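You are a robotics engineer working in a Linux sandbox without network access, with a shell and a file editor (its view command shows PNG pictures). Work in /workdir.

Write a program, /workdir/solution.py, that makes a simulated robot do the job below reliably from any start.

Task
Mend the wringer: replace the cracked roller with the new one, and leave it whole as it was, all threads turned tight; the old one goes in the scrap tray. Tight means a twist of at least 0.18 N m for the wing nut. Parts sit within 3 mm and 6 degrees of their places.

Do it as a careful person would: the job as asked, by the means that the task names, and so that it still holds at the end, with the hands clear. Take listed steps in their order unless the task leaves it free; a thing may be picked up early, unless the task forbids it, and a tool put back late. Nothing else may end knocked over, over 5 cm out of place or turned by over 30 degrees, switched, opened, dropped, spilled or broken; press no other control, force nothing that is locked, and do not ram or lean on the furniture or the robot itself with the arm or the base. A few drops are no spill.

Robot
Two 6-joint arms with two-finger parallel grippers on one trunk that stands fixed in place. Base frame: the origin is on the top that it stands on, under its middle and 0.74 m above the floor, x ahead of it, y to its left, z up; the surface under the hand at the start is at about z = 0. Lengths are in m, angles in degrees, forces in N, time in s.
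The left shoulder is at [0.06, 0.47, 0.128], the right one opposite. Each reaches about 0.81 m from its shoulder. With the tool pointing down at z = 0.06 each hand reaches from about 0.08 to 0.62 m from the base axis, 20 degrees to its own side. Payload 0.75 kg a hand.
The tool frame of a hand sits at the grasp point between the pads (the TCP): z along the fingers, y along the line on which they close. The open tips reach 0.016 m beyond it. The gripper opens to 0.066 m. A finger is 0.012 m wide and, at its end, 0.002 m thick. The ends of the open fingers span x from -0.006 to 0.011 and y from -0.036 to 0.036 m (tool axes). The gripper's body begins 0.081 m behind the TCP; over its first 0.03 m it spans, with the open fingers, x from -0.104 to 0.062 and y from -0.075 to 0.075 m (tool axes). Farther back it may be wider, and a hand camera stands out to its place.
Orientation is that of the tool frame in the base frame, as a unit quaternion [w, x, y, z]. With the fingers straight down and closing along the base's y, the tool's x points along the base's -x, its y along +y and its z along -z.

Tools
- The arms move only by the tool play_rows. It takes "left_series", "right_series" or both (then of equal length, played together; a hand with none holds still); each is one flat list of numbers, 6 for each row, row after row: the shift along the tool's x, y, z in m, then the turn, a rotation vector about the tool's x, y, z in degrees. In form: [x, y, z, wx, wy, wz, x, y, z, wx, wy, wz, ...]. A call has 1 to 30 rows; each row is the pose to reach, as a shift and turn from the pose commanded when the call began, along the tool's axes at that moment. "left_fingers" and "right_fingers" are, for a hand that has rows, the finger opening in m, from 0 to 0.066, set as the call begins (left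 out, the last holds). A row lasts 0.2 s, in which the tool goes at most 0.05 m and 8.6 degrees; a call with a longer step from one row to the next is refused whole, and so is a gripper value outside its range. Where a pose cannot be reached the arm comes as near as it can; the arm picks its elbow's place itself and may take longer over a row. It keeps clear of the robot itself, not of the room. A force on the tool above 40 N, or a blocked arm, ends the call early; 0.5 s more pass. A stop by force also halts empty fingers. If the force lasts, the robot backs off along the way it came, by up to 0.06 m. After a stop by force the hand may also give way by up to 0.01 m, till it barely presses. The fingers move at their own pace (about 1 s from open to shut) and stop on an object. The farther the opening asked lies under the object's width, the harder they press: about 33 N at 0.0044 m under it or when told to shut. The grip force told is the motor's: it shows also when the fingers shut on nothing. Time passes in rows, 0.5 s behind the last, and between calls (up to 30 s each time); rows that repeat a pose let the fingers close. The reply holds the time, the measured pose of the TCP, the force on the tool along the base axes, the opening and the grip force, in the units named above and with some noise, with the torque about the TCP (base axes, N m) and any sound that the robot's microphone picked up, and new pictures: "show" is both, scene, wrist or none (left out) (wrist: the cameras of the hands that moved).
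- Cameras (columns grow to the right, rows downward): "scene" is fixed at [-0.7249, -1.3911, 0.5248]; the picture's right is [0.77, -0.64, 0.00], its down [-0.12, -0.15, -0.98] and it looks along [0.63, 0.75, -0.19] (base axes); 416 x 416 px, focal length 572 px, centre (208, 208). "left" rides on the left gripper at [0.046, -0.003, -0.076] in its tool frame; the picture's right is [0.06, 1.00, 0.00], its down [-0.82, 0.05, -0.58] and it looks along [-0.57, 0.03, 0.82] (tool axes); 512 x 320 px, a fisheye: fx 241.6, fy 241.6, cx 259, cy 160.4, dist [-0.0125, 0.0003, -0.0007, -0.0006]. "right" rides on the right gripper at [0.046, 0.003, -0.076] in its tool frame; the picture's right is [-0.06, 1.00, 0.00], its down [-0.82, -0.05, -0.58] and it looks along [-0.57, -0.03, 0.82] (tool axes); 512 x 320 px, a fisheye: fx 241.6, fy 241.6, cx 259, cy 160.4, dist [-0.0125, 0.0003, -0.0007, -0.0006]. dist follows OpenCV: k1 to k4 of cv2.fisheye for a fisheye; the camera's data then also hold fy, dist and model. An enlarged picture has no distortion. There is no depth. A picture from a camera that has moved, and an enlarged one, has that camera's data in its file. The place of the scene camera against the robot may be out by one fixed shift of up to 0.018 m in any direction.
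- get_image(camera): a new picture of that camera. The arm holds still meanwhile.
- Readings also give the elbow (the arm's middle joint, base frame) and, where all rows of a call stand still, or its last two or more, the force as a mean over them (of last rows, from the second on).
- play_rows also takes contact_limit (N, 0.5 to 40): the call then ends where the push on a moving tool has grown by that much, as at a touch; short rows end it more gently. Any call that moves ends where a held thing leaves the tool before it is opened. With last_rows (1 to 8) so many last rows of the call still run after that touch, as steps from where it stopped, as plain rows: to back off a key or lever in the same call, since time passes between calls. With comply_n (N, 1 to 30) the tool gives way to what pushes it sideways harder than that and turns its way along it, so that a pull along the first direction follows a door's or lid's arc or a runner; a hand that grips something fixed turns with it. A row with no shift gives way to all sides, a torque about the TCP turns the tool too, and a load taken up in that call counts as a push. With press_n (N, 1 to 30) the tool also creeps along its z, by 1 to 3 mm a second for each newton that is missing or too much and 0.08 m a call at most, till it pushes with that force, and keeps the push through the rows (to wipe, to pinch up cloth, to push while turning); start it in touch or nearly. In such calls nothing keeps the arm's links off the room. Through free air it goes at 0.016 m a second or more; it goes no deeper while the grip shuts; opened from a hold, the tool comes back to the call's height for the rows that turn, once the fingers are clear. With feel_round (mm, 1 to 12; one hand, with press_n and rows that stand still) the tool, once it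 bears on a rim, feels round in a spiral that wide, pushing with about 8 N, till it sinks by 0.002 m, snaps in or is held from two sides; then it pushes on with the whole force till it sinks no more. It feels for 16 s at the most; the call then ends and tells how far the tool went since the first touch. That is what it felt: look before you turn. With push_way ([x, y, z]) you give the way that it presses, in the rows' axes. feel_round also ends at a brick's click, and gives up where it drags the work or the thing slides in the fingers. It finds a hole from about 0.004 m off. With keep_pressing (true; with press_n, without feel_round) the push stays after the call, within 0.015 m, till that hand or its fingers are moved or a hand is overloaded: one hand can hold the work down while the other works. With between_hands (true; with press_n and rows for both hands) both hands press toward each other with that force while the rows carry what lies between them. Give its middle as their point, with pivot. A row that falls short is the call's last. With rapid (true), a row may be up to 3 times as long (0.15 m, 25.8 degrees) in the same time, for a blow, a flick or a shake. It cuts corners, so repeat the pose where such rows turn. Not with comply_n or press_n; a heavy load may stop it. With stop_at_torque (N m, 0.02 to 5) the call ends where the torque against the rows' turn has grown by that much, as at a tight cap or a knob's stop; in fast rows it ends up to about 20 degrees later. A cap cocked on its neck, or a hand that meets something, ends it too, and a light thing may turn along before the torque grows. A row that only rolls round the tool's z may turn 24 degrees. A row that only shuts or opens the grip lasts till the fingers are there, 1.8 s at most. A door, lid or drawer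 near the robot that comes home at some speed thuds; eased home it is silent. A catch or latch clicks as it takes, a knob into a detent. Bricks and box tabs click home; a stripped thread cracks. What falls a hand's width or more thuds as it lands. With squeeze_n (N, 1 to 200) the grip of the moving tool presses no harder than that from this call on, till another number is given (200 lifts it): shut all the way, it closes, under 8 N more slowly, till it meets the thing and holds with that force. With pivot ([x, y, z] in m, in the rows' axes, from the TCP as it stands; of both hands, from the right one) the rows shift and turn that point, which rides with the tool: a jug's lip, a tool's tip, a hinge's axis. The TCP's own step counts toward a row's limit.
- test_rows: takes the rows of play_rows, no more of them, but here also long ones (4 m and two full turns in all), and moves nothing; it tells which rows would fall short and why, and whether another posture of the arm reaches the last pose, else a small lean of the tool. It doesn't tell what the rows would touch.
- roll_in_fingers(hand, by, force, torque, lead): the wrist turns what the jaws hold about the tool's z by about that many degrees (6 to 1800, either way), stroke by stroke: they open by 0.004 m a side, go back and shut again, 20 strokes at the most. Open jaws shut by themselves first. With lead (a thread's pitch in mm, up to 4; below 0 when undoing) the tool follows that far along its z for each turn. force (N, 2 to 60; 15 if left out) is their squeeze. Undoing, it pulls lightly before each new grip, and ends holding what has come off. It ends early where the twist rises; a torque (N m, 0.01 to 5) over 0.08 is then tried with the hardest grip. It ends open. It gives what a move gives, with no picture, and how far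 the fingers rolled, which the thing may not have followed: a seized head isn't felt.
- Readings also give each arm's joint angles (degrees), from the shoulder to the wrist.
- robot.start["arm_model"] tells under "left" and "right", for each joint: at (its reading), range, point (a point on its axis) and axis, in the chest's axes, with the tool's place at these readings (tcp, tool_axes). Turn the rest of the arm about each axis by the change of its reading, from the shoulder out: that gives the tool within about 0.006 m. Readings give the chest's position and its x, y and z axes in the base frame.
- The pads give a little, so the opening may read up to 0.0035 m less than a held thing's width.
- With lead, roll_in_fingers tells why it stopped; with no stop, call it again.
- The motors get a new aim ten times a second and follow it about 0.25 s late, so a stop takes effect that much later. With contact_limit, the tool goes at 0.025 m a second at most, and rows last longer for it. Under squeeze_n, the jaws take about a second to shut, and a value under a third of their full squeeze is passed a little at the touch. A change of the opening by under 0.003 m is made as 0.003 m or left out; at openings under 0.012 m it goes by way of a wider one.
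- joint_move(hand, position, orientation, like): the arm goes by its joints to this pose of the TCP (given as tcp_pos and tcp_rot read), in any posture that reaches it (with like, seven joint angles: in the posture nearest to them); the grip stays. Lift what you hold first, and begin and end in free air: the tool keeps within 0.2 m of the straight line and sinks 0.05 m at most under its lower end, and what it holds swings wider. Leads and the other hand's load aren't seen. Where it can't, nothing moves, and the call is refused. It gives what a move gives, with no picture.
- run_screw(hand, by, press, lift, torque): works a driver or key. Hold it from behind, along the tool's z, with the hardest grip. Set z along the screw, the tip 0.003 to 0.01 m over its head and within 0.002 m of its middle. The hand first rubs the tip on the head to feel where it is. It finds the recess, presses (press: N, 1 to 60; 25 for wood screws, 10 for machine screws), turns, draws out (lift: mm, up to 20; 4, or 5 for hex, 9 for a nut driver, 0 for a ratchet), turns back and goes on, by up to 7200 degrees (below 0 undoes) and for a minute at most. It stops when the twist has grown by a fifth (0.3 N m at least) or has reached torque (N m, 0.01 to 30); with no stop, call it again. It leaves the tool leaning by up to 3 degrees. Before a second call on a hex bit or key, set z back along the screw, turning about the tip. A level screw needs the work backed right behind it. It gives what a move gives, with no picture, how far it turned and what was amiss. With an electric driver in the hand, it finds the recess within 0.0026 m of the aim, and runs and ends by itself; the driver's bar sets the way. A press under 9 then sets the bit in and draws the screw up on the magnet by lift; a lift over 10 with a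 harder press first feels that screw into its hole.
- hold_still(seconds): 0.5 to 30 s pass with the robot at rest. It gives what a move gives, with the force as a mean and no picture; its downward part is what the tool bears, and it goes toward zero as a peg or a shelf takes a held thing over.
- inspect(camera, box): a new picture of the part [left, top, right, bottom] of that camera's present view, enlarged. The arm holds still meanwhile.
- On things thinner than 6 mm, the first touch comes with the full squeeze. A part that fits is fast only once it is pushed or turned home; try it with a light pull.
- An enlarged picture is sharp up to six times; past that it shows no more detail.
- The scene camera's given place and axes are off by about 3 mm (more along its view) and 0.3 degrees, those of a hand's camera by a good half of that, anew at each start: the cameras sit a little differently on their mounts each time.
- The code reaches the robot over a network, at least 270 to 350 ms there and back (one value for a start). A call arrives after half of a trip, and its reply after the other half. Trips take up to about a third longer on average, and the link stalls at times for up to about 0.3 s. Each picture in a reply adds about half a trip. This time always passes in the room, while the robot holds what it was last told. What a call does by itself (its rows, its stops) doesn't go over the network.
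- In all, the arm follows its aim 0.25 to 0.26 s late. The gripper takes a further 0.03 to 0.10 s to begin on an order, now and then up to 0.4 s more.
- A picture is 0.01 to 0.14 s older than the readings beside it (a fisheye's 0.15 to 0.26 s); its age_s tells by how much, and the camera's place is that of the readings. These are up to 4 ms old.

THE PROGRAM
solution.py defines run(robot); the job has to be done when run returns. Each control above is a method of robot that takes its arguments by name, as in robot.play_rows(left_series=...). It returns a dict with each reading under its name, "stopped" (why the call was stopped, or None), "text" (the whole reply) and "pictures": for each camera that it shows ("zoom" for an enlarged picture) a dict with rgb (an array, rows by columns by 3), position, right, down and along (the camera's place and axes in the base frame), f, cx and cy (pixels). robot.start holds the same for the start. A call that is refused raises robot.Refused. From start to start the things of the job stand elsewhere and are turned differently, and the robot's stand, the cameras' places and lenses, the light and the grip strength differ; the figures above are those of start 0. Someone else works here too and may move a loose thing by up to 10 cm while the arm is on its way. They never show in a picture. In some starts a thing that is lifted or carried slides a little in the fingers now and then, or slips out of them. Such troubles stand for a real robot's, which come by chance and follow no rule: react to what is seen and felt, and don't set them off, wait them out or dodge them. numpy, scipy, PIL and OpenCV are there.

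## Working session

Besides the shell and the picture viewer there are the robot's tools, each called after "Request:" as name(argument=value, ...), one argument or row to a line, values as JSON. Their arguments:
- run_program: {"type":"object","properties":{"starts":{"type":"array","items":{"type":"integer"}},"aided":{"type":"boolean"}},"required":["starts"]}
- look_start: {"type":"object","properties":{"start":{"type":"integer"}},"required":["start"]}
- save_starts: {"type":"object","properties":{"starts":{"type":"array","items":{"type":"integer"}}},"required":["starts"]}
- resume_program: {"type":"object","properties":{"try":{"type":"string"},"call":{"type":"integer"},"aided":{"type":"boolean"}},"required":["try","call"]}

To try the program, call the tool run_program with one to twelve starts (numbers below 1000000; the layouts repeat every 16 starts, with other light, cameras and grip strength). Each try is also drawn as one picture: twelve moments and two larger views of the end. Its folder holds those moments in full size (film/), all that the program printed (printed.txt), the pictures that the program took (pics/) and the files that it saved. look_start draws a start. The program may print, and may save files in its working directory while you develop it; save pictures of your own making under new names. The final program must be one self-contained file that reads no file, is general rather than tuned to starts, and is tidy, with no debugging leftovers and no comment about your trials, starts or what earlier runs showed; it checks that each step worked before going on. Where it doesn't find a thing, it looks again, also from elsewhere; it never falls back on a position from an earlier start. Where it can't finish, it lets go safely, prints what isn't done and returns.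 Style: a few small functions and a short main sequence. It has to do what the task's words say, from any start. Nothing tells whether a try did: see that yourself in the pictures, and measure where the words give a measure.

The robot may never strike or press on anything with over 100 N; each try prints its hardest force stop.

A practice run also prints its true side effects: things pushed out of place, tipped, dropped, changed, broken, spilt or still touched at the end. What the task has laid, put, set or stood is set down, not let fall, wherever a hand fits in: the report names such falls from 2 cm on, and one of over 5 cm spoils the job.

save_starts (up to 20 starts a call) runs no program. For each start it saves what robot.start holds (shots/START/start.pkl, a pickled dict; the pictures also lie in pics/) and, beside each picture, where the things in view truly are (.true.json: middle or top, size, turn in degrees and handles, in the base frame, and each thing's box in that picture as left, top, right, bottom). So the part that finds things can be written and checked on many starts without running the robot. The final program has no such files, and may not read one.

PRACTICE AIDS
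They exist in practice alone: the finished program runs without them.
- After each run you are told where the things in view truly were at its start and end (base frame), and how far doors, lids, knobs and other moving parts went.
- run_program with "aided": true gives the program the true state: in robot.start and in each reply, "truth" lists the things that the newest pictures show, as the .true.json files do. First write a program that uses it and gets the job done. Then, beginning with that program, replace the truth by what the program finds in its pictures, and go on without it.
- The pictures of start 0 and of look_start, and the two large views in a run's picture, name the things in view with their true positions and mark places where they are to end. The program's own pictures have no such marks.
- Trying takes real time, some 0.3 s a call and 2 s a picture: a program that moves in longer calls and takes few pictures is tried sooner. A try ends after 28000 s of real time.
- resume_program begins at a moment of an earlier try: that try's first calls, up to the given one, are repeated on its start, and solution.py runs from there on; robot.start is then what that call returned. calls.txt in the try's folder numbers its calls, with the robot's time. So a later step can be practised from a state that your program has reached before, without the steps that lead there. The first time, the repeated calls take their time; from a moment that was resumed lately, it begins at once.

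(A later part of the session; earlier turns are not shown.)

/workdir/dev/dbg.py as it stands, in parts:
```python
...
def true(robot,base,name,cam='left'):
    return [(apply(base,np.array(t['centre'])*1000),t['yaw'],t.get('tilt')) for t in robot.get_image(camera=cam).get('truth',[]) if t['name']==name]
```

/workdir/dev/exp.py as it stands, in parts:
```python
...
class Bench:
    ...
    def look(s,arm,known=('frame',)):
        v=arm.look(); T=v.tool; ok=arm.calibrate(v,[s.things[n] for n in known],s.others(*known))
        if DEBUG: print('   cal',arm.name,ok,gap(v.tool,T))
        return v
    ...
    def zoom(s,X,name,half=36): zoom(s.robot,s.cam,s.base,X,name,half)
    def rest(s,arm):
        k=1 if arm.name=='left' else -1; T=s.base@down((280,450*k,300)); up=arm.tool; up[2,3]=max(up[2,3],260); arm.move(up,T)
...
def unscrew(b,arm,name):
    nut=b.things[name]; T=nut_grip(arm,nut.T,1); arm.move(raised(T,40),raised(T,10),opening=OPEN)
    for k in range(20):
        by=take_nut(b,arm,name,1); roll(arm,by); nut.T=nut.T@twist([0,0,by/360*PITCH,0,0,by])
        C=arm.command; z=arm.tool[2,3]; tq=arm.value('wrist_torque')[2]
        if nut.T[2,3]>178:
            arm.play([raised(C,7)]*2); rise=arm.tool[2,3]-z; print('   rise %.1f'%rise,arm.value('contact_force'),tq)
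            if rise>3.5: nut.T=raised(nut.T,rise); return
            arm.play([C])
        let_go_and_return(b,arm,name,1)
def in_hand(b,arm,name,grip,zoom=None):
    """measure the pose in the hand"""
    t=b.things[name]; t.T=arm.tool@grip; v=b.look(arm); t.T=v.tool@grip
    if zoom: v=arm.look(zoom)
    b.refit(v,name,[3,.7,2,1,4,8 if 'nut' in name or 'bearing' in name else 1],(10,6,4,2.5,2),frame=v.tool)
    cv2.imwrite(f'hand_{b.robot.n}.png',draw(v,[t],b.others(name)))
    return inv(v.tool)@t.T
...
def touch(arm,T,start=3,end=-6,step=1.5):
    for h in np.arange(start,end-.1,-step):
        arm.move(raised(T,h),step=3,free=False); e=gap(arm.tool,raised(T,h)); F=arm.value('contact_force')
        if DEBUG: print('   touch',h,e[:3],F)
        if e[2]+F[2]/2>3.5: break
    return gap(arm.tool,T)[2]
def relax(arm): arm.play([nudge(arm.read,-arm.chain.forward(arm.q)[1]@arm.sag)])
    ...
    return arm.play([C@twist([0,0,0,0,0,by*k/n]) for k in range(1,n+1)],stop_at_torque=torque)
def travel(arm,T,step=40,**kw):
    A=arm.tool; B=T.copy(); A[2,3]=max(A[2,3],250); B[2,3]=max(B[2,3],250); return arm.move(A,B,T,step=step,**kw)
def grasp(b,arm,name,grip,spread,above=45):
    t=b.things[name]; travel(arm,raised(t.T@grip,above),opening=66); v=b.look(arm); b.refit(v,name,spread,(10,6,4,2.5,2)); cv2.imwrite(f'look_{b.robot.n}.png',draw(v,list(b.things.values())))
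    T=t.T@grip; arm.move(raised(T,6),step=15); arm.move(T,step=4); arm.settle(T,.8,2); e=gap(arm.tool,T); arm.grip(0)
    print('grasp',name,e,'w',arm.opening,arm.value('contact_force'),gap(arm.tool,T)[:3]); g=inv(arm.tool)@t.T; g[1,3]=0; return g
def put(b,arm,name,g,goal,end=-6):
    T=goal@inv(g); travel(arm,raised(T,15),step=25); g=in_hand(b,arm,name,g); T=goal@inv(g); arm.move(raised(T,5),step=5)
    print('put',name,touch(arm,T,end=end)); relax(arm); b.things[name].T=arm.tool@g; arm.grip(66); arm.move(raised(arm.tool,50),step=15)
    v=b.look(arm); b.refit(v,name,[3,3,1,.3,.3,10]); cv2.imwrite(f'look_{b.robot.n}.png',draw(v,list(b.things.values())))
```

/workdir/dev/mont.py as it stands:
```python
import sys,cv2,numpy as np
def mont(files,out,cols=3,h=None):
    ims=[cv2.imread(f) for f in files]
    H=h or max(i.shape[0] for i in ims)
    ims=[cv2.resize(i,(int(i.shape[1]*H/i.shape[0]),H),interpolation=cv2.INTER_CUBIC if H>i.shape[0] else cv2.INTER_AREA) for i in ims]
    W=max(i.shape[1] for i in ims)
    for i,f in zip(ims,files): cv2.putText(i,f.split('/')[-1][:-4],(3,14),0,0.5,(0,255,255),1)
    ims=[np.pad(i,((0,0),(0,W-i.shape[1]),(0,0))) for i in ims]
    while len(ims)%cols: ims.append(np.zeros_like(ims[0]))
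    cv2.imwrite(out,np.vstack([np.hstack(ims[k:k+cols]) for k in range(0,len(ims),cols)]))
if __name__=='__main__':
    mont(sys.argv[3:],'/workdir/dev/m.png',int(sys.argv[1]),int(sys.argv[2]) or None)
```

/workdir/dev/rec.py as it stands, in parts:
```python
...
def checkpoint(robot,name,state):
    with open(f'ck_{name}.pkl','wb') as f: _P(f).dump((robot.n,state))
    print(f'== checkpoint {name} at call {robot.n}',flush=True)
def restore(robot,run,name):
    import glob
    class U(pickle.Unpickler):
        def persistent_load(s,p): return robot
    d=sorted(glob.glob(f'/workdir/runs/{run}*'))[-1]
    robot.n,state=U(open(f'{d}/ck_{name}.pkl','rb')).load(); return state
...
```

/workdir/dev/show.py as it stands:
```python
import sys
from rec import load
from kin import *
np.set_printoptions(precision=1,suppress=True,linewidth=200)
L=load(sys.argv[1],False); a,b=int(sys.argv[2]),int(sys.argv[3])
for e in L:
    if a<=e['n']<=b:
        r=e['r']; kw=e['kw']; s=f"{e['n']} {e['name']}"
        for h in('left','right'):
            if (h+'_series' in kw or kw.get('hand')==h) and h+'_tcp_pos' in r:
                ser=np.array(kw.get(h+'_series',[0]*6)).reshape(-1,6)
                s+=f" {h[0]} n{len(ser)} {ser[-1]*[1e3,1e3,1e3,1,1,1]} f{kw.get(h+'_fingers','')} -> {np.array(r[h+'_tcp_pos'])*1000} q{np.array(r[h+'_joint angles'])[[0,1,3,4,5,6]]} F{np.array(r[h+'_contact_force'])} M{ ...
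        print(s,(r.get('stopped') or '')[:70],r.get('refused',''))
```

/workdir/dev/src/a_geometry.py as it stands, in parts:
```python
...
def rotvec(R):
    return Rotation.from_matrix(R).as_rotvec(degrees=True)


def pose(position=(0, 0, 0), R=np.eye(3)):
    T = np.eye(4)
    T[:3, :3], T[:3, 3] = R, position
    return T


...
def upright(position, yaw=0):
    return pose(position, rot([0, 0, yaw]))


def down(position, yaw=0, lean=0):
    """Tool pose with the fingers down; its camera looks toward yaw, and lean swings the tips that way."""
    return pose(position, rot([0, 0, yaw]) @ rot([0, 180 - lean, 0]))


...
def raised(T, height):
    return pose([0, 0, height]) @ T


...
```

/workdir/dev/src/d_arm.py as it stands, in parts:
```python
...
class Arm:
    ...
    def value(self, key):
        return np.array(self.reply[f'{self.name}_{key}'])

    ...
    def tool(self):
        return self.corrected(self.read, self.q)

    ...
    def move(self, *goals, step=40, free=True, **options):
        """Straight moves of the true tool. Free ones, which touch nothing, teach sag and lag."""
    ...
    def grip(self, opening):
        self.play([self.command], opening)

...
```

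Request:
resume_program(
  try="011_start8",
  call=269,
  aided=true,
)

```text
start 8: the program ran to its end; ended at 615 s after 81 calls; force stops 0; side effects: wr bearing0 is still touched; picture: runs/014_start8/film.png
truly, at the start (base frame, m): new roller middle [0.224, 0.183, 0.031], turned -129.0 degrees; pressure bar middle [0.31, -0.06, 0.165], turned -90.0 degrees; sprung bearing middle [0.31, 0.071, 0.13], turned -90.0 degrees; sprung bearing middle [0.31, -0.192, 0.13], turned -90.0 degrees; wing nut middle [0.31, 0.1, 0.184], turned -90.0 degrees; wing nut middle [0.31, -0.22, 0.184], turned -90.0 degrees; cracked roller middle [0.31, -0.06, 0.102], turned -90.0 degrees; scrap top [0.36, -0.39, 0.004], turned -90.0 degrees; wringer handwheel middle [0.31, -0.09, 0.057], turned to 0.0 degrees (shut 0.0, open 360.0); roller cradle middle [0.263, 0.212, 0.021], turned -5.0 degrees; scrap tray middle [0.36, -0.39, 0.015], turned -90.0 degrees; wringer leaflet middle [0.576, -0.046, 0.133], turned -96.0 degrees
truly, at the end (base frame, m): new roller middle [0.224, 0.183, 0.031], turned -129.0 degrees; pressure bar middle [0.198, -0.139, 0.008], turned -90.0 degrees; sprung bearing middle [0.303, 0.075, 0.195], turned -45.0 degrees; sprung bearing middle [0.31, -0.192, 0.13], turned -90.0 degrees; wing nut middle [0.288, 0.358, 0.011], turned -95.0 degrees; wing nut middle [0.157, -0.272, 0.011], turned -75.0 degrees; cracked roller middle [0.31, -0.06, 0.102], turned -90.0 degrees; scrap top [0.36, -0.39, 0.004], turned -90.0 degrees; wringer handwheel middle [0.31, -0.09, 0.057], turned to 0.0 degrees (shut 0.0, open 360.0); roller cradle middle [0.263, 0.212, 0.021], turned -5.0 degrees; scrap tray middle [0.36, -0.39, 0.015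], turned -90.0 degrees; wringer leaflet middle [0.576, -0.046, 0.133], turned -96.0 degrees
truly, parts that move: wringer handwheel turns from 0 (shut) to 360 (open) degrees: 0 at the start, 0 to 0 on the way, 0 at the end
   cal left False [0. 0. 0. 0. 0. 0.]
   fit left nut [-0.24 -0.61 -0.94  0.01  0.27  1.62] 0.88 90
   touch 3.0 [-1.01 -0.26  0.49] [-1.5  1.3  0.1]
   touch 1.5 [-0.07 -0.5   0.29] [-1.1  0.7 -0.8]
   touch 0.0 [ 0.09 -1.07 -0.12] [ 2.1 -0.5 -0.3]
   touch -1.5 [ 0.13 -0.85  1.36] [-0.4  2.1  3. ]
   touch -3.0 [ 0.45 -1.22  2.68] [-0.4  1.5  5.4]
put left nut -0.31953953284657644
   cal left False [0. 0. 0. 0. 0. 0.]
   fit left nut [-0.61  0.72 -0.06  0.01 -0.   -0.16] 0.90 70
== checkpoint bar at call 288
   cal right True [ 0.48 -0.01  0.31  0.05 -0.13  0.19]
   fit bar [-0.39 -0.1  -0.02 -0.01 -0.    0.14] 0.84 214
grasp bar [-0.69 -0.93 -0.03 -0.32  0.23  0.  ] w 33.300000000000004 [-1.3 -2.7  0. ] [-0.49 -0.82  0.17]
[-0.6 -0.6 -3.7] [ 0.03 -0.02 -0.03] None
[ 1.  -0.4 -7.4] [-0.08  0.    0.01] None
[-0.6 -1.1 -5.1] [-0.05 -0.02  0.  ] None
[-1.  -0.8 -4.3] [-0.1  -0.02 -0.08] None
   cal right False [0. 0. 0. 0. 0. 0.]
   fit bar [-0.15 -0.51 -0.22 -2.53  0.03 -0.21] 0.84 309
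[ 2.14  0.15 11.4 ] [0.11 2.29 0.21] [(array([ -2.,  -1., 196.]), -90.0, 2)]
== checkpoint barup at call 305
   cal right True [-0.78  0.2  -1.28 -0.05  0.1  -0.01]
   fit bar [ 0.02  0.68 -0.27 -4.15 -0.01 -0.55] 1.00 310
   touch 3.0 [ 1.83 -1.87 -1.02] [ 0.4 -1.  -1.6]
   touch 1.5 [ 1.05 -0.58  0.2 ] [-0.4  1.2 -1.4]
   touch 0.0 [ 1.26 -1.19 -0.39] [ 0.4  0.1 -2.3]
   touch -1.5 [0.89 0.5  1.04] [-1.1 -2.  -0.5]
   touch -3.0 [1.8  0.29 1.66] [-0.3 -0.3  2.6]
   touch -4.5 [1.92 0.38 3.18] [-0.2 -0.9  5.5]
put bar -1.3156077790373928
   cal right True [-0.07  0.25  0.41 -0.03  0.01 -0.11]
   fit bar [-0.33 -0.36  0.12 -0.13  0.    0.03] 1.00 209
[-112.84  -79.7     7.  ] [(array([-112.,  -79.,    8.]), -90.0, 0)]
   cal left True [-0.4   0.16 -0.1  -0.01 -0.06 -0.01]
   cal left True [ 0.24  0.04 -0.18 -0.06  0.02  0.05]
   cal left True [ 0.09  0.04 -0.11  0.05  0.03 -0.01]
== checkpoint bear at call 330
   cal left True [ 0.02  0.08 -0.12 -0.02 -0.02  0.05]
   fit left bearing [ 0.01  0.56 -0.01 -0.03  0.    0.08] 0.32 73
grasp left bearing [ 0.19  0.47 -0.61 -0.04  0.14  0.03] w 16.400000000000002 [ 0.4 -1.1  0.5] [-0.23  0.09 -0.53]
[ 1.4  0.  -1.5] None
[ 1.8 -4.   1.2] None
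[ 0.8 -1.3 -0.5] None
[-1.1  1.7 -2.1] None
[(array([ -3., 134., 166.]), -90.0, 1), (array([   0., -132.,  130.]), -90.0, 0)]
== checkpoint bearup at call 350
```

```bash
cd /workdir/runs/014_start8; ls *.png; python3 ../../dev/mont.py 4 450 z_hand0.png z_hand90.png z_hand180.png z_bar2.png z_bear.png z_bearup.png z_bear-180.png z_bear-45.png
```

```text
film.png
hand_271.png
hand_304.png
hand_307.png
look_281.png
look_290.png
look_318.png
look_332.png
z_bar0.png
z_bar1.png
z_bar2.png
z_bar3.png
z_bear-135.png
z_bear-180.png
z_bear-45.png
z_bear.png
z_bearup.png
z_hand0.png
z_hand180.png
z_hand90.png
```

View /workdir/dev/m.png

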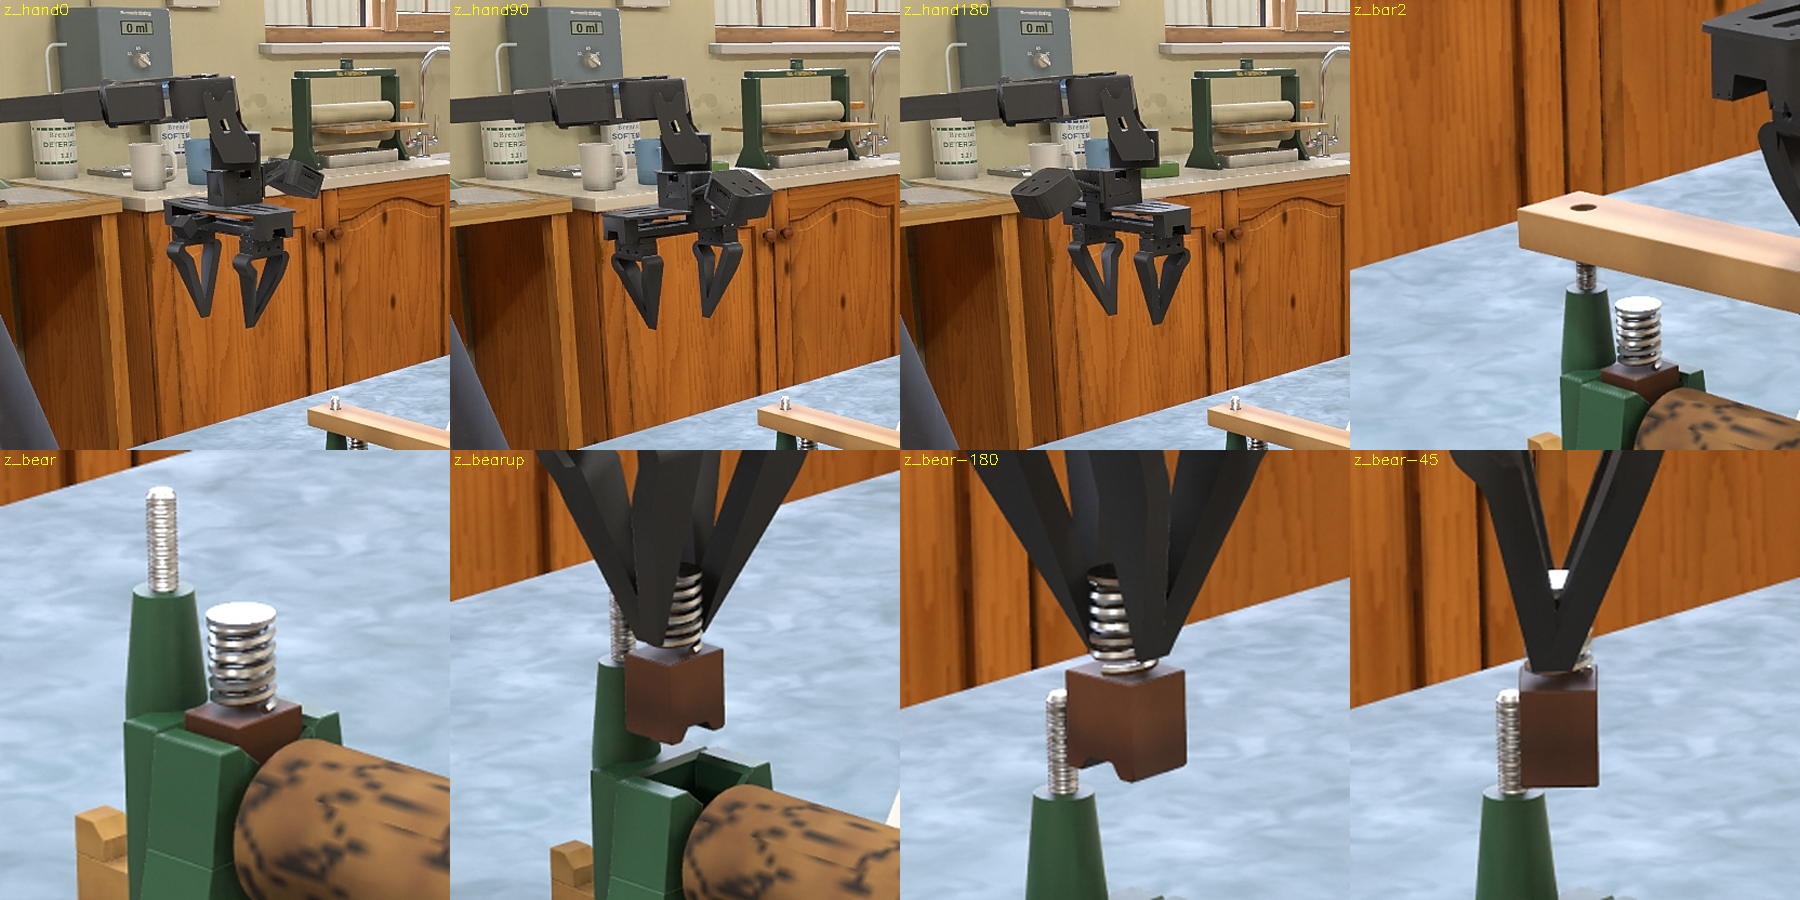

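```bash
cd /workdir/runs/014_start8; python3 ../../dev/mont.py 2 480 hand_304.png hand_307.png $(ls pics/*zoom*.png | tail -9 | sed -n '2p;3p')
```

```text
(no output)
```

View /workdir/dev/m.png

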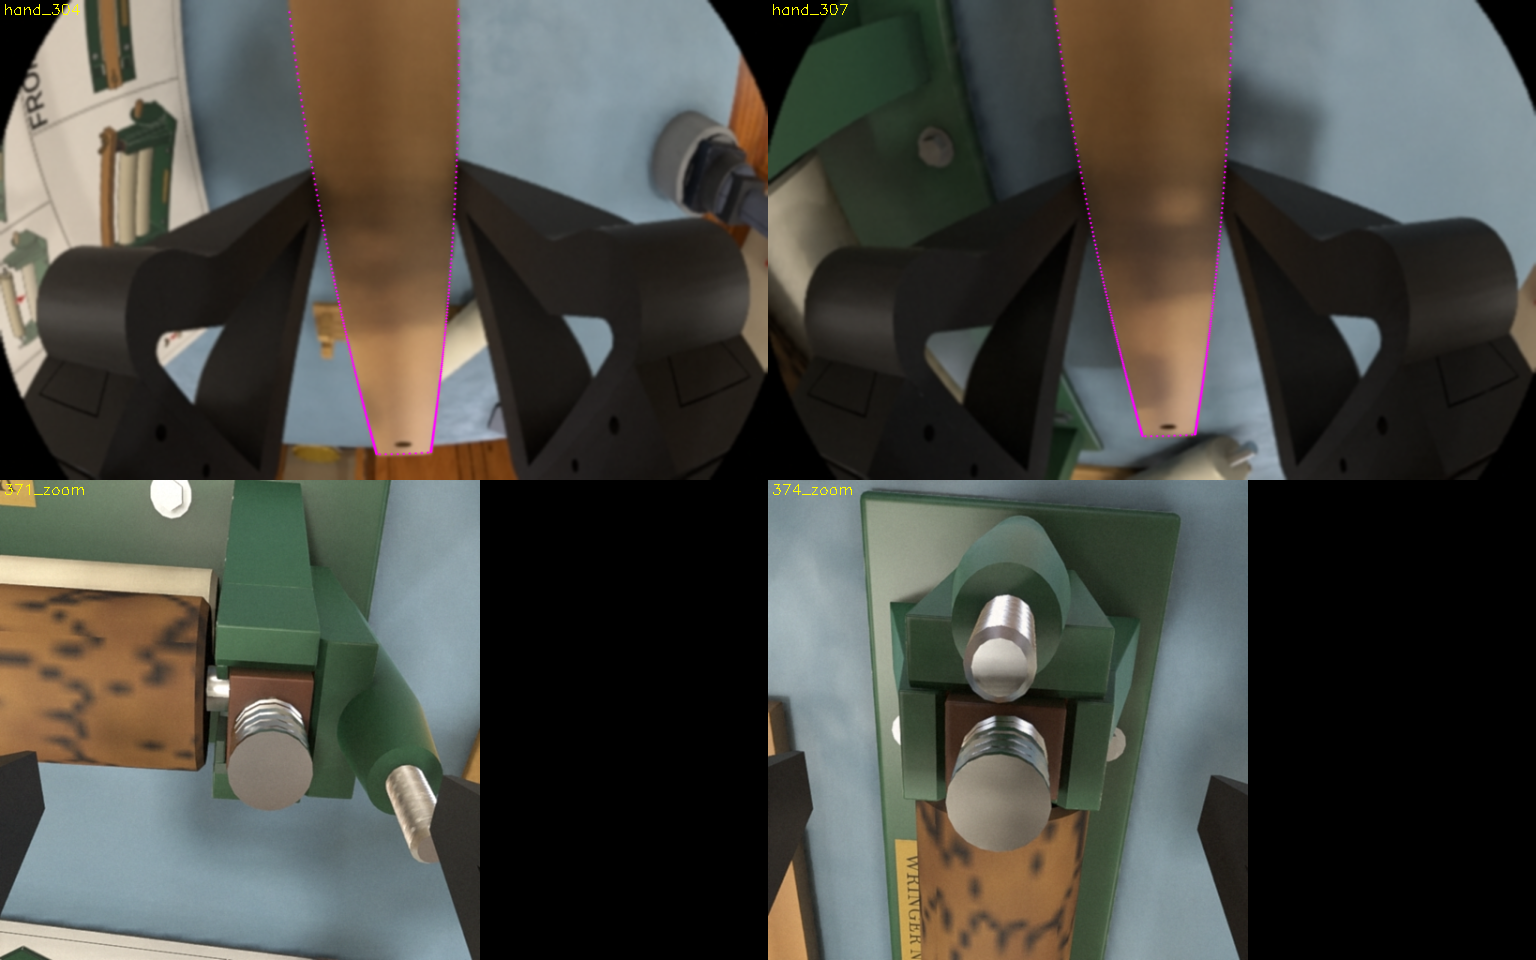

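```bash
cd /workdir; cat > solution.py <<'E'
import sys; sys.path.insert(0,'/workdir/dev')
from exp import *
import exp
def run(robot):
    robot=Rec(robot); b,g=restore(robot,'014','barup'); L,R=b.arms.values(); L.reply=R.reply=robot.start; th=b.things; exp.DEBUG=False
    def meas(tag):
        nonlocal g
        g=in_hand(b,R,'bar',g); print(tag,'t %.1f'%R.reply['clock'],g[:3,3],rotvec(g[:3,:3]@rot([0,180,0])@rot([0,0,-90])),R.opening,R.value('grasp_force'))
    def trial():
        meas('lifted'); R.reply=robot.hold_still(seconds=8); meas('held'); T=R.tool
        R.move(pose([-40,0,0])@T,T,step=25); meas('moved')
    trial()
    put(b,R,'bar',g,upright((-115,-80,8)))
    for off,z in((0,11),(5,11),(2.5,10)):
        g=grasp(b,R,'bar',upright((0,0,z),90)@down((off,0,0)),[1.5,1.5,1,.1,.1,.5]); R.move(raised(R.tool,50),step=15); trial()
        T=upright((-115,-80,8))@inv(g); R.move(raised(T,5),step=10); touch(R,T); relax(R); th['bar'].T=R.tool@g; R.grip(66)
E
sed -i 's/def travel(arm,T,step=40,\*\*kw):/def travel(arm,T,step=40,**kw):\n    if norm(gap(arm.tool,T)[:2])<20: return arm.move(T,step=step,**kw)/' dev/exp.py
```

```text
(no output)
```

Request:
resume_program(
  try="014_start8",
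  call=305,
  aided=true,
)

```text
start 8: the program ran to its end; ended at 687 s after 80 calls; force stops 0; side effects: none; picture: runs/015_start8/film.png
truly, at the start (base frame, m): new roller middle [0.224, 0.183, 0.031], turned -129.0 degrees; pressure bar middle [0.31, -0.06, 0.165], turned -90.0 degrees; sprung bearing middle [0.31, 0.071, 0.13], turned -90.0 degrees; sprung bearing middle [0.31, -0.192, 0.13], turned -90.0 degrees; wing nut middle [0.31, 0.1, 0.184], turned -90.0 degrees; wing nut middle [0.31, -0.22, 0.184], turned -90.0 degrees; cracked roller middle [0.31, -0.06, 0.102], turned -90.0 degrees; scrap top [0.36, -0.39, 0.004], turned -90.0 degrees; wringer handwheel middle [0.31, -0.09, 0.057], turned to 0.0 degrees (shut 0.0, open 360.0); roller cradle middle [0.263, 0.212, 0.021], turned -5.0 degrees; scrap tray middle [0.36, -0.39, 0.015], turned -90.0 degrees; wringer leaflet middle [0.576, -0.046, 0.133], turned -96.0 degrees
truly, at the end (base frame, m): new roller middle [0.224, 0.183, 0.031], turned -129.0 degrees; pressure bar middle [0.196, -0.138, 0.008], turned -90.0 degrees; sprung bearing middle [0.31, 0.071, 0.13], turned -90.0 degrees; sprung bearing middle [0.31, -0.192, 0.13], turned -90.0 degrees; wing nut middle [0.288, 0.358, 0.011], turned -95.0 degrees; wing nut middle [0.157, -0.272, 0.011], turned -75.0 degrees; cracked roller middle [0.31, -0.06, 0.102], turned -90.0 degrees; wringer handwheel middle [0.31, -0.09, 0.057], turned to 0.0 degrees (shut 0.0, open 360.0); scrap tray middle [0.36, -0.39, 0.015], turned -90.0 degrees; roller cradle middle [0.263, 0.212, 0.021], turned -5.0 degrees; wringer leaflet middle [0.576, -0.046, 0.133], turned -96.0 degrees
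truly, parts that move: wringer handwheel turns from 0 (shut) to 360 (open) degrees: 0 at the start, 0 to 0 on the way, 0 at the end
lifted t 533.4 [ 2.14  0.15 11.4 ] [0.11 2.31 0.21] 33.300000000000004 28.6
held t 543.0 [ 2.17  0.15 11.43] [0.11 2.41 0.22] 33.300000000000004 28.8
moved t 545.8 [ 2.56  0.12 11.63] [0.18 4.04 1.63] 33.6 29.4
put bar -0.8842993323598378
grasp bar [-0.47  0.22  0.1  -0.09  0.09  0.34] w 33.300000000000004 [-0.3  0.  -0.2] [0.43 0.72 0.29]
lifted t 582.8 [ 0.58  0.13 10.98] [-0.09  0.24 -0.01] 33.300000000000004 28.7
held t 592.2 [ 0.29  0.13 10.99] [-0.09  0.23 -0.01] 33.300000000000004 28.7
moved t 595.0 [-0.21  0.13 10.99] [-0.09  0.19 -0.02] 33.300000000000004 29.1
grasp bar [ 0.68 -0.46  0.07 -0.33 -0.11  0.16] w 33.300000000000004 [-1.4 -1.2  0. ] [ 0.59 -0.26  0.17]
lifted t 620.7 [ 4.11  0.15 10.91] [-0.15 -0.03  0.17] 33.300000000000004 29.2
held t 630.1 [ 3.49  0.15 10.91] [-0.14 -0.01  0.17] 33.300000000000004 29.2
moved t 633.0 [ 2.89  0.15 10.91] [-0.15 -0.02  0.17] 33.300000000000004 28.8
grasp bar [ 0.13  1.16  0.19  0.36 -0.3   0.31] w 33.300000000000004 [ 0.2 -0.1 -0.3] [0.03 0.86 0.29]
lifted t 660.4 [ 3.07  0.13 10.12] [-0.24 -0.02  0.22] 33.300000000000004 28.7
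held t 669.8 [ 2.78  0.13 10.11] [-0.24  0.01  0.22] 33.300000000000004 29.4
moved t 672.7 [ 2.62  0.13 10.09] [-0.24  0.01  0.21] 33.300000000000004 29.4
```

```bash
cd /workdir
cat > solution.py <<'E'
import sys; sys.path.insert(0,'/workdir/dev')
from exp import *
import exp
def run(robot):
    robot=Rec(robot); b,g=restore(robot,'014','bearup'); L,R=b.arms.values(); L.reply=R.reply=robot.start; th=b.things
    put(b,L,'left bearing',g,upright((70,420,0)))
    T=L.tool
    for yaw in(0,-130): L.move(down((70,420,85),yaw)); L.look(); L.look([176,20,336,180])
    b.rest(L)
    g=grasp(b,R,'right bearing',upright((0,0,47),90)@down((2.5,0,0)),[1,1,.3,.3,.3,2]); R.move(raised(R.tool,45),step=6,free=False)
    put(b,R,'right bearing',g,upright((-190,-110,0)))
    checkpoint(robot,'old',(b,))
    g=grasp(b,R,'old',upright((0,0,0),90)@down((1,0,0)),[1,3,.5,.2,.1,.5]); R.move(raised(R.tool,60),step=6,free=False); print(R.value('contact_force'))
    g=in_hand(b,R,'old',g); print(g[:3,3],rotvec(g[:3,:3]@rot([0,180,0])@rot([0,0,-90])))
    put(b,R,'old',g,upright((50,-330,27),-90)); print(true(robot,b.base,'cracked roller','right')); b.rest(R)
    checkpoint(robot,'empty',(b,))
    for yaw,y in((0,125),(-90,131),(-180,125),(90,120)):
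        travel(L,down((0,y,205),yaw)); L.move(down((0,y,165 if yaw%180 else 205),yaw)); b.look(L); L.look([176,20,336,180])
    b.rest(L); b.zoom((0,131,115),'z_pocket',20)
    checkpoint(robot,'new',(b,))
E
```

```text
(no output)
```

Request:
resume_program(
  try="014_start8",
  call=350,
  aided=true,
)

```text
start 8: the program ran to its end; ended at 777 s after 82 calls; force stops 1, the hardest at 40 N; side effects: none; picture: runs/016_start8/film.png
truly, at the start (base frame, m): new roller middle [0.224, 0.183, 0.031], turned -129.0 degrees; pressure bar middle [0.31, -0.06, 0.165], turned -90.0 degrees; sprung bearing middle [0.31, 0.071, 0.13], turned -90.0 degrees; sprung bearing middle [0.31, -0.192, 0.13], turned -90.0 degrees; wing nut middle [0.31, 0.1, 0.184], turned -90.0 degrees; wing nut middle [0.31, -0.22, 0.184], turned -90.0 degrees; cracked roller middle [0.31, -0.06, 0.102], turned -90.0 degrees; scrap top [0.36, -0.39, 0.004], turned -90.0 degrees; wringer handwheel middle [0.31, -0.09, 0.057], turned to 0.0 degrees (shut 0.0, open 360.0); roller cradle middle [0.263, 0.212, 0.021], turned -5.0 degrees; scrap tray middle [0.36, -0.39, 0.015], turned -90.0 degrees; wringer leaflet middle [0.576, -0.046, 0.133], turned -96.0 degrees
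truly, at the end (base frame, m): new roller middle [0.224, 0.183, 0.031], turned -129.0 degrees; pressure bar middle [0.198, -0.139, 0.008], turned -90.0 degrees; sprung bearing middle [0.379, 0.36, 0.026], turned -88.0 degrees; sprung bearing middle [0.123, -0.171, 0.026], turned -87.0 degrees; wing nut middle [0.288, 0.358, 0.011], turned -95.0 degrees; wing nut middle [0.157, -0.272, 0.011], turned -75.0 degrees; cracked roller middle [0.359, -0.389, 0.027], turned -180.0 degrees; scrap top [0.36, -0.39, 0.004], turned -90.0 degrees; scrap tray middle [0.36, -0.39, 0.015], turned -90.0 degrees; roller cradle middle [0.263, 0.212, 0.021], turned -5.0 degrees; wringer handwheel middle [0.31, -0.09, 0.057], turned to 0.0 degrees (shut 0.0, open 360.0)
truly, parts that move: wringer handwheel turns from 0 (shut) to 360 (open) degrees: 0 at the start, 0 to 0 on the way, 0 at the end
   cal left True [-1.03  0.14 -0.64  0.13  0.03 -0.08]
   fit left bearing [ 0.42 -0.79  0.41  0.31 -0.28 -2.22] 0.53 115
   touch 3.0 [-1.62 -1.91 -0.24] [-1.4  0.3 -0.8]
   touch 1.5 [-0.19 -1.93 -0.03] [ 0.9 -0.8 -1.1]
   touch 0.0 [-1.38 -1.36  0.65] [-2.1  0.8 -1.1]
   touch -1.5 [ 0.85 -1.64  1.8 ] [ 2.1 -0.9  1.4]
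   touch -3.0 [ 0.89 -1.63  3.33] [ 0.7 -1.   2.5]
put left bearing 0.32859546904499126
   cal left True [-0.05  0.65  0.36  0.02  0.01  0.04]
   fit left bearing [-1.03  1.55 -0.18 -0.04  0.01  2.5 ] 0.58 90
   cal right True [ 0.04 -0.16 -0.29 -0.08  0.04  0.01]
   fit right bearing [-0.18 -0.13  0.    0.01 -0.01  0.01] 0.31 70
grasp right bearing [ 1.12 -0.8  -0.12 -0.02 -0.11 -0.11] w 16.400000000000002 [-1.1 -0.6  0.4] [ 0.92 -0.6  -0.02]
   cal right True [-0.53  0.18 -0.48 -0.06  0.16  0.05]
   fit right bearing [-0.21  0.46  0.34 -0.38  0.23 -3.04] 0.58 113
   touch 3.0 [ 1.26 -0.29  0.55] [-0.7  2.1 -1.1]
   touch 1.5 [ 1.56 -1.3  -0.25] [ 0.3  1.6 -0.7]
   touch 0.0 [ 1.19 -1.41  0.07] [ 0.5 -0.6  2.7]
   touch -1.5 [ 1.79 -1.02  1.57] [-1.  -1.2  1.2]
   touch -3.0 [ 1.8  -0.52  2.98] [-0.1 -1.6  2.4]
put right bearing -0.015402244483183836
   cal right True [-0.19 -0.13  0.04 -0.02  0.03 -0.05]
   fit right bearing [-0.46 -0.45 -0.03 -0.02 -0.04  3.68] 0.72 92
== checkpoint old at call 389
   cal right True [ 0.65 -0.12 -0.14  0.12  0.03  0.02]
   fit old [-0.07  0.39 -0.06  0.01  0.   -0.13] 0.88 185
grasp old [ 0.23  1.05 -0.46  0.2  -0.22 -0.04] w 43.4 [-0.5 -1.3  0. ] [ 0.23  1.15 -0.46]
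[ 3.4  5.3 -5.4]
   cal right False [0. 0. 0. 0. 0. 0.]
   fit old [-0.15  0.12 -0.06  0.08 -0.01  0.12] 0.91 256
[ 2.03  0.15 -0.41] [-0.12  0.2  -0.17]
   cal right False [0. 0. 0. 0. 0. 0.]
   fit old [-0.58  0.07  0.32  0.01  0.08 -0.04] 0.20 257
   touch 3.0 [ 0.45  0.8  -0.05] [-1.6  0.9 -5.2]
   touch 1.5 [-0.15 -0.62 -0.45] [-1.7 -0.7 -5. ]
   touch 0.0 [ 0.65 -0.12  0.95] [-0.2 -0.2 -5. ]
   touch -1.5 [ 0.65 -0.13  2.36] [-4.6 -1.8  2. ]
   touch -3.0 [ 0.85 -0.03  3.86] [-4.7 -0.4  5. ]
put old 0.8609873471810339
   cal right False [0. 0. 0. 0. 0. 0.]
   fit old [-0.03  0.88  0.03 -0.    0.    0.74] 0.04 169
[(array([  49., -329.,   27.]), -180.0, 0)]
== checkpoint empty at call 413
   cal left True [ 0.    0.39 -0.4  -0.    0.12  0.  ]
   cal left True [ 0.07  0.03 -0.23  0.02 -0.02  0.07]
   cal left True [ 0.05 -0.04 -0.32  0.04 -0.02 -0.04]
   cal left True [-0.13 -0.34 -0.13  0.01  0.06  0.  ]
== checkpoint new at call 432
```

```bash
cd /workdir/dev; python3 show.py 016 0 500 | grep -B2 -A2 "stopped" | cut -c1-250; cd ../runs/016_start8; python3 ../../dev/mont.py 4 420 $(ls pics/*zoom*.png | tail -7) look_412.png
```

```text
421 inspect  
422 play_rows l n16 [ -2.4   1.3 -38.6   0.    0.1  89.5] f -> [304.1  70.8 193. ] q[  60.1   25.8   60.4   -3.6   98.3 -120.4] F[-12.4  14.7 -13.3] M[-0.35, 0.09, 0.41] w0.0661 t757.3  
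423 play_rows l n4 [10.4  2.  -8.3 -1.9  1.6 -0.1] f -> [304.1  71.2 193.1] q[  59.9   25.8   60.4   -3.2   98.4 -120.6] F[0.  1.5 0.7] M[-0.03, -0.02, 0.0] w0.0661 t758.6 stopped in row 3 (left hand): the force on the tool passed its limit a 
424 get_image  
425 inspect  [ WARN:0@0.063] global loadsave.cpp:275 findDecoder imread_('look_412.png'): can't open/read file: check file path/integrity
Traceback (most recent call last):
  File "/workdir/runs/016_start8/../../dev/mont.py", line 12, in <module>
    mont(sys.argv[3:],'/workdir/dev/m.png',int(sys.argv[1]),int(sys.argv[2]) or None)
    ~~~~^^^^^^^^^^^^^^^^^^^^^^^^^^^^^^^^^^^^^^^^^^^^^^^^^^^^^^^^^^^^^^^^^^^^^^^^^^^^^
  File "/workdir/runs/016_start8/../../dev/mont.py", line 5, in mont
    ims=[cv2.resize(i,(int(i.shape[1]*H/i.shape[0]),H),interpolation=cv2.INTER_CUBIC if H>i.shape[0] else cv2.INTER_AREA) for i in ims]
                           ^^^^^^^
AttributeError: 'NoneType' object has no attribute 'shape'
```

View /workdir/dev/m.png

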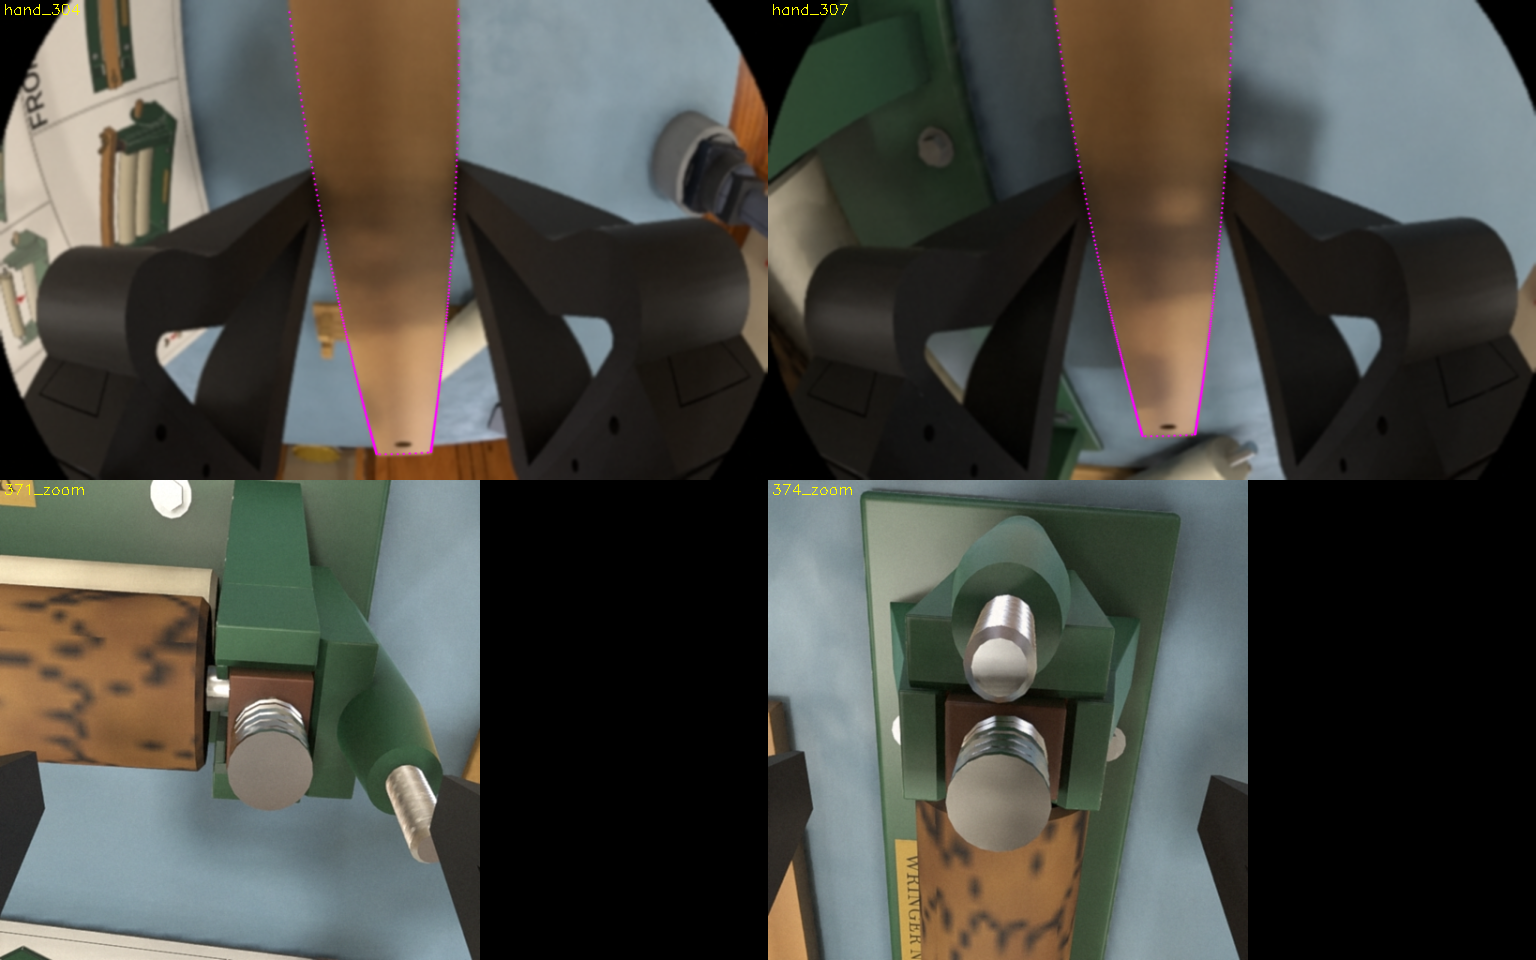

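```bash
cd /workdir/runs/016_start8; rm /workdir/dev/m.png; python3 ../../dev/mont.py 4 420 $(ls pics/*zoom*.png | tail -7) $(ls hand_*.png | tail -1)
```

```text
(no output)
```

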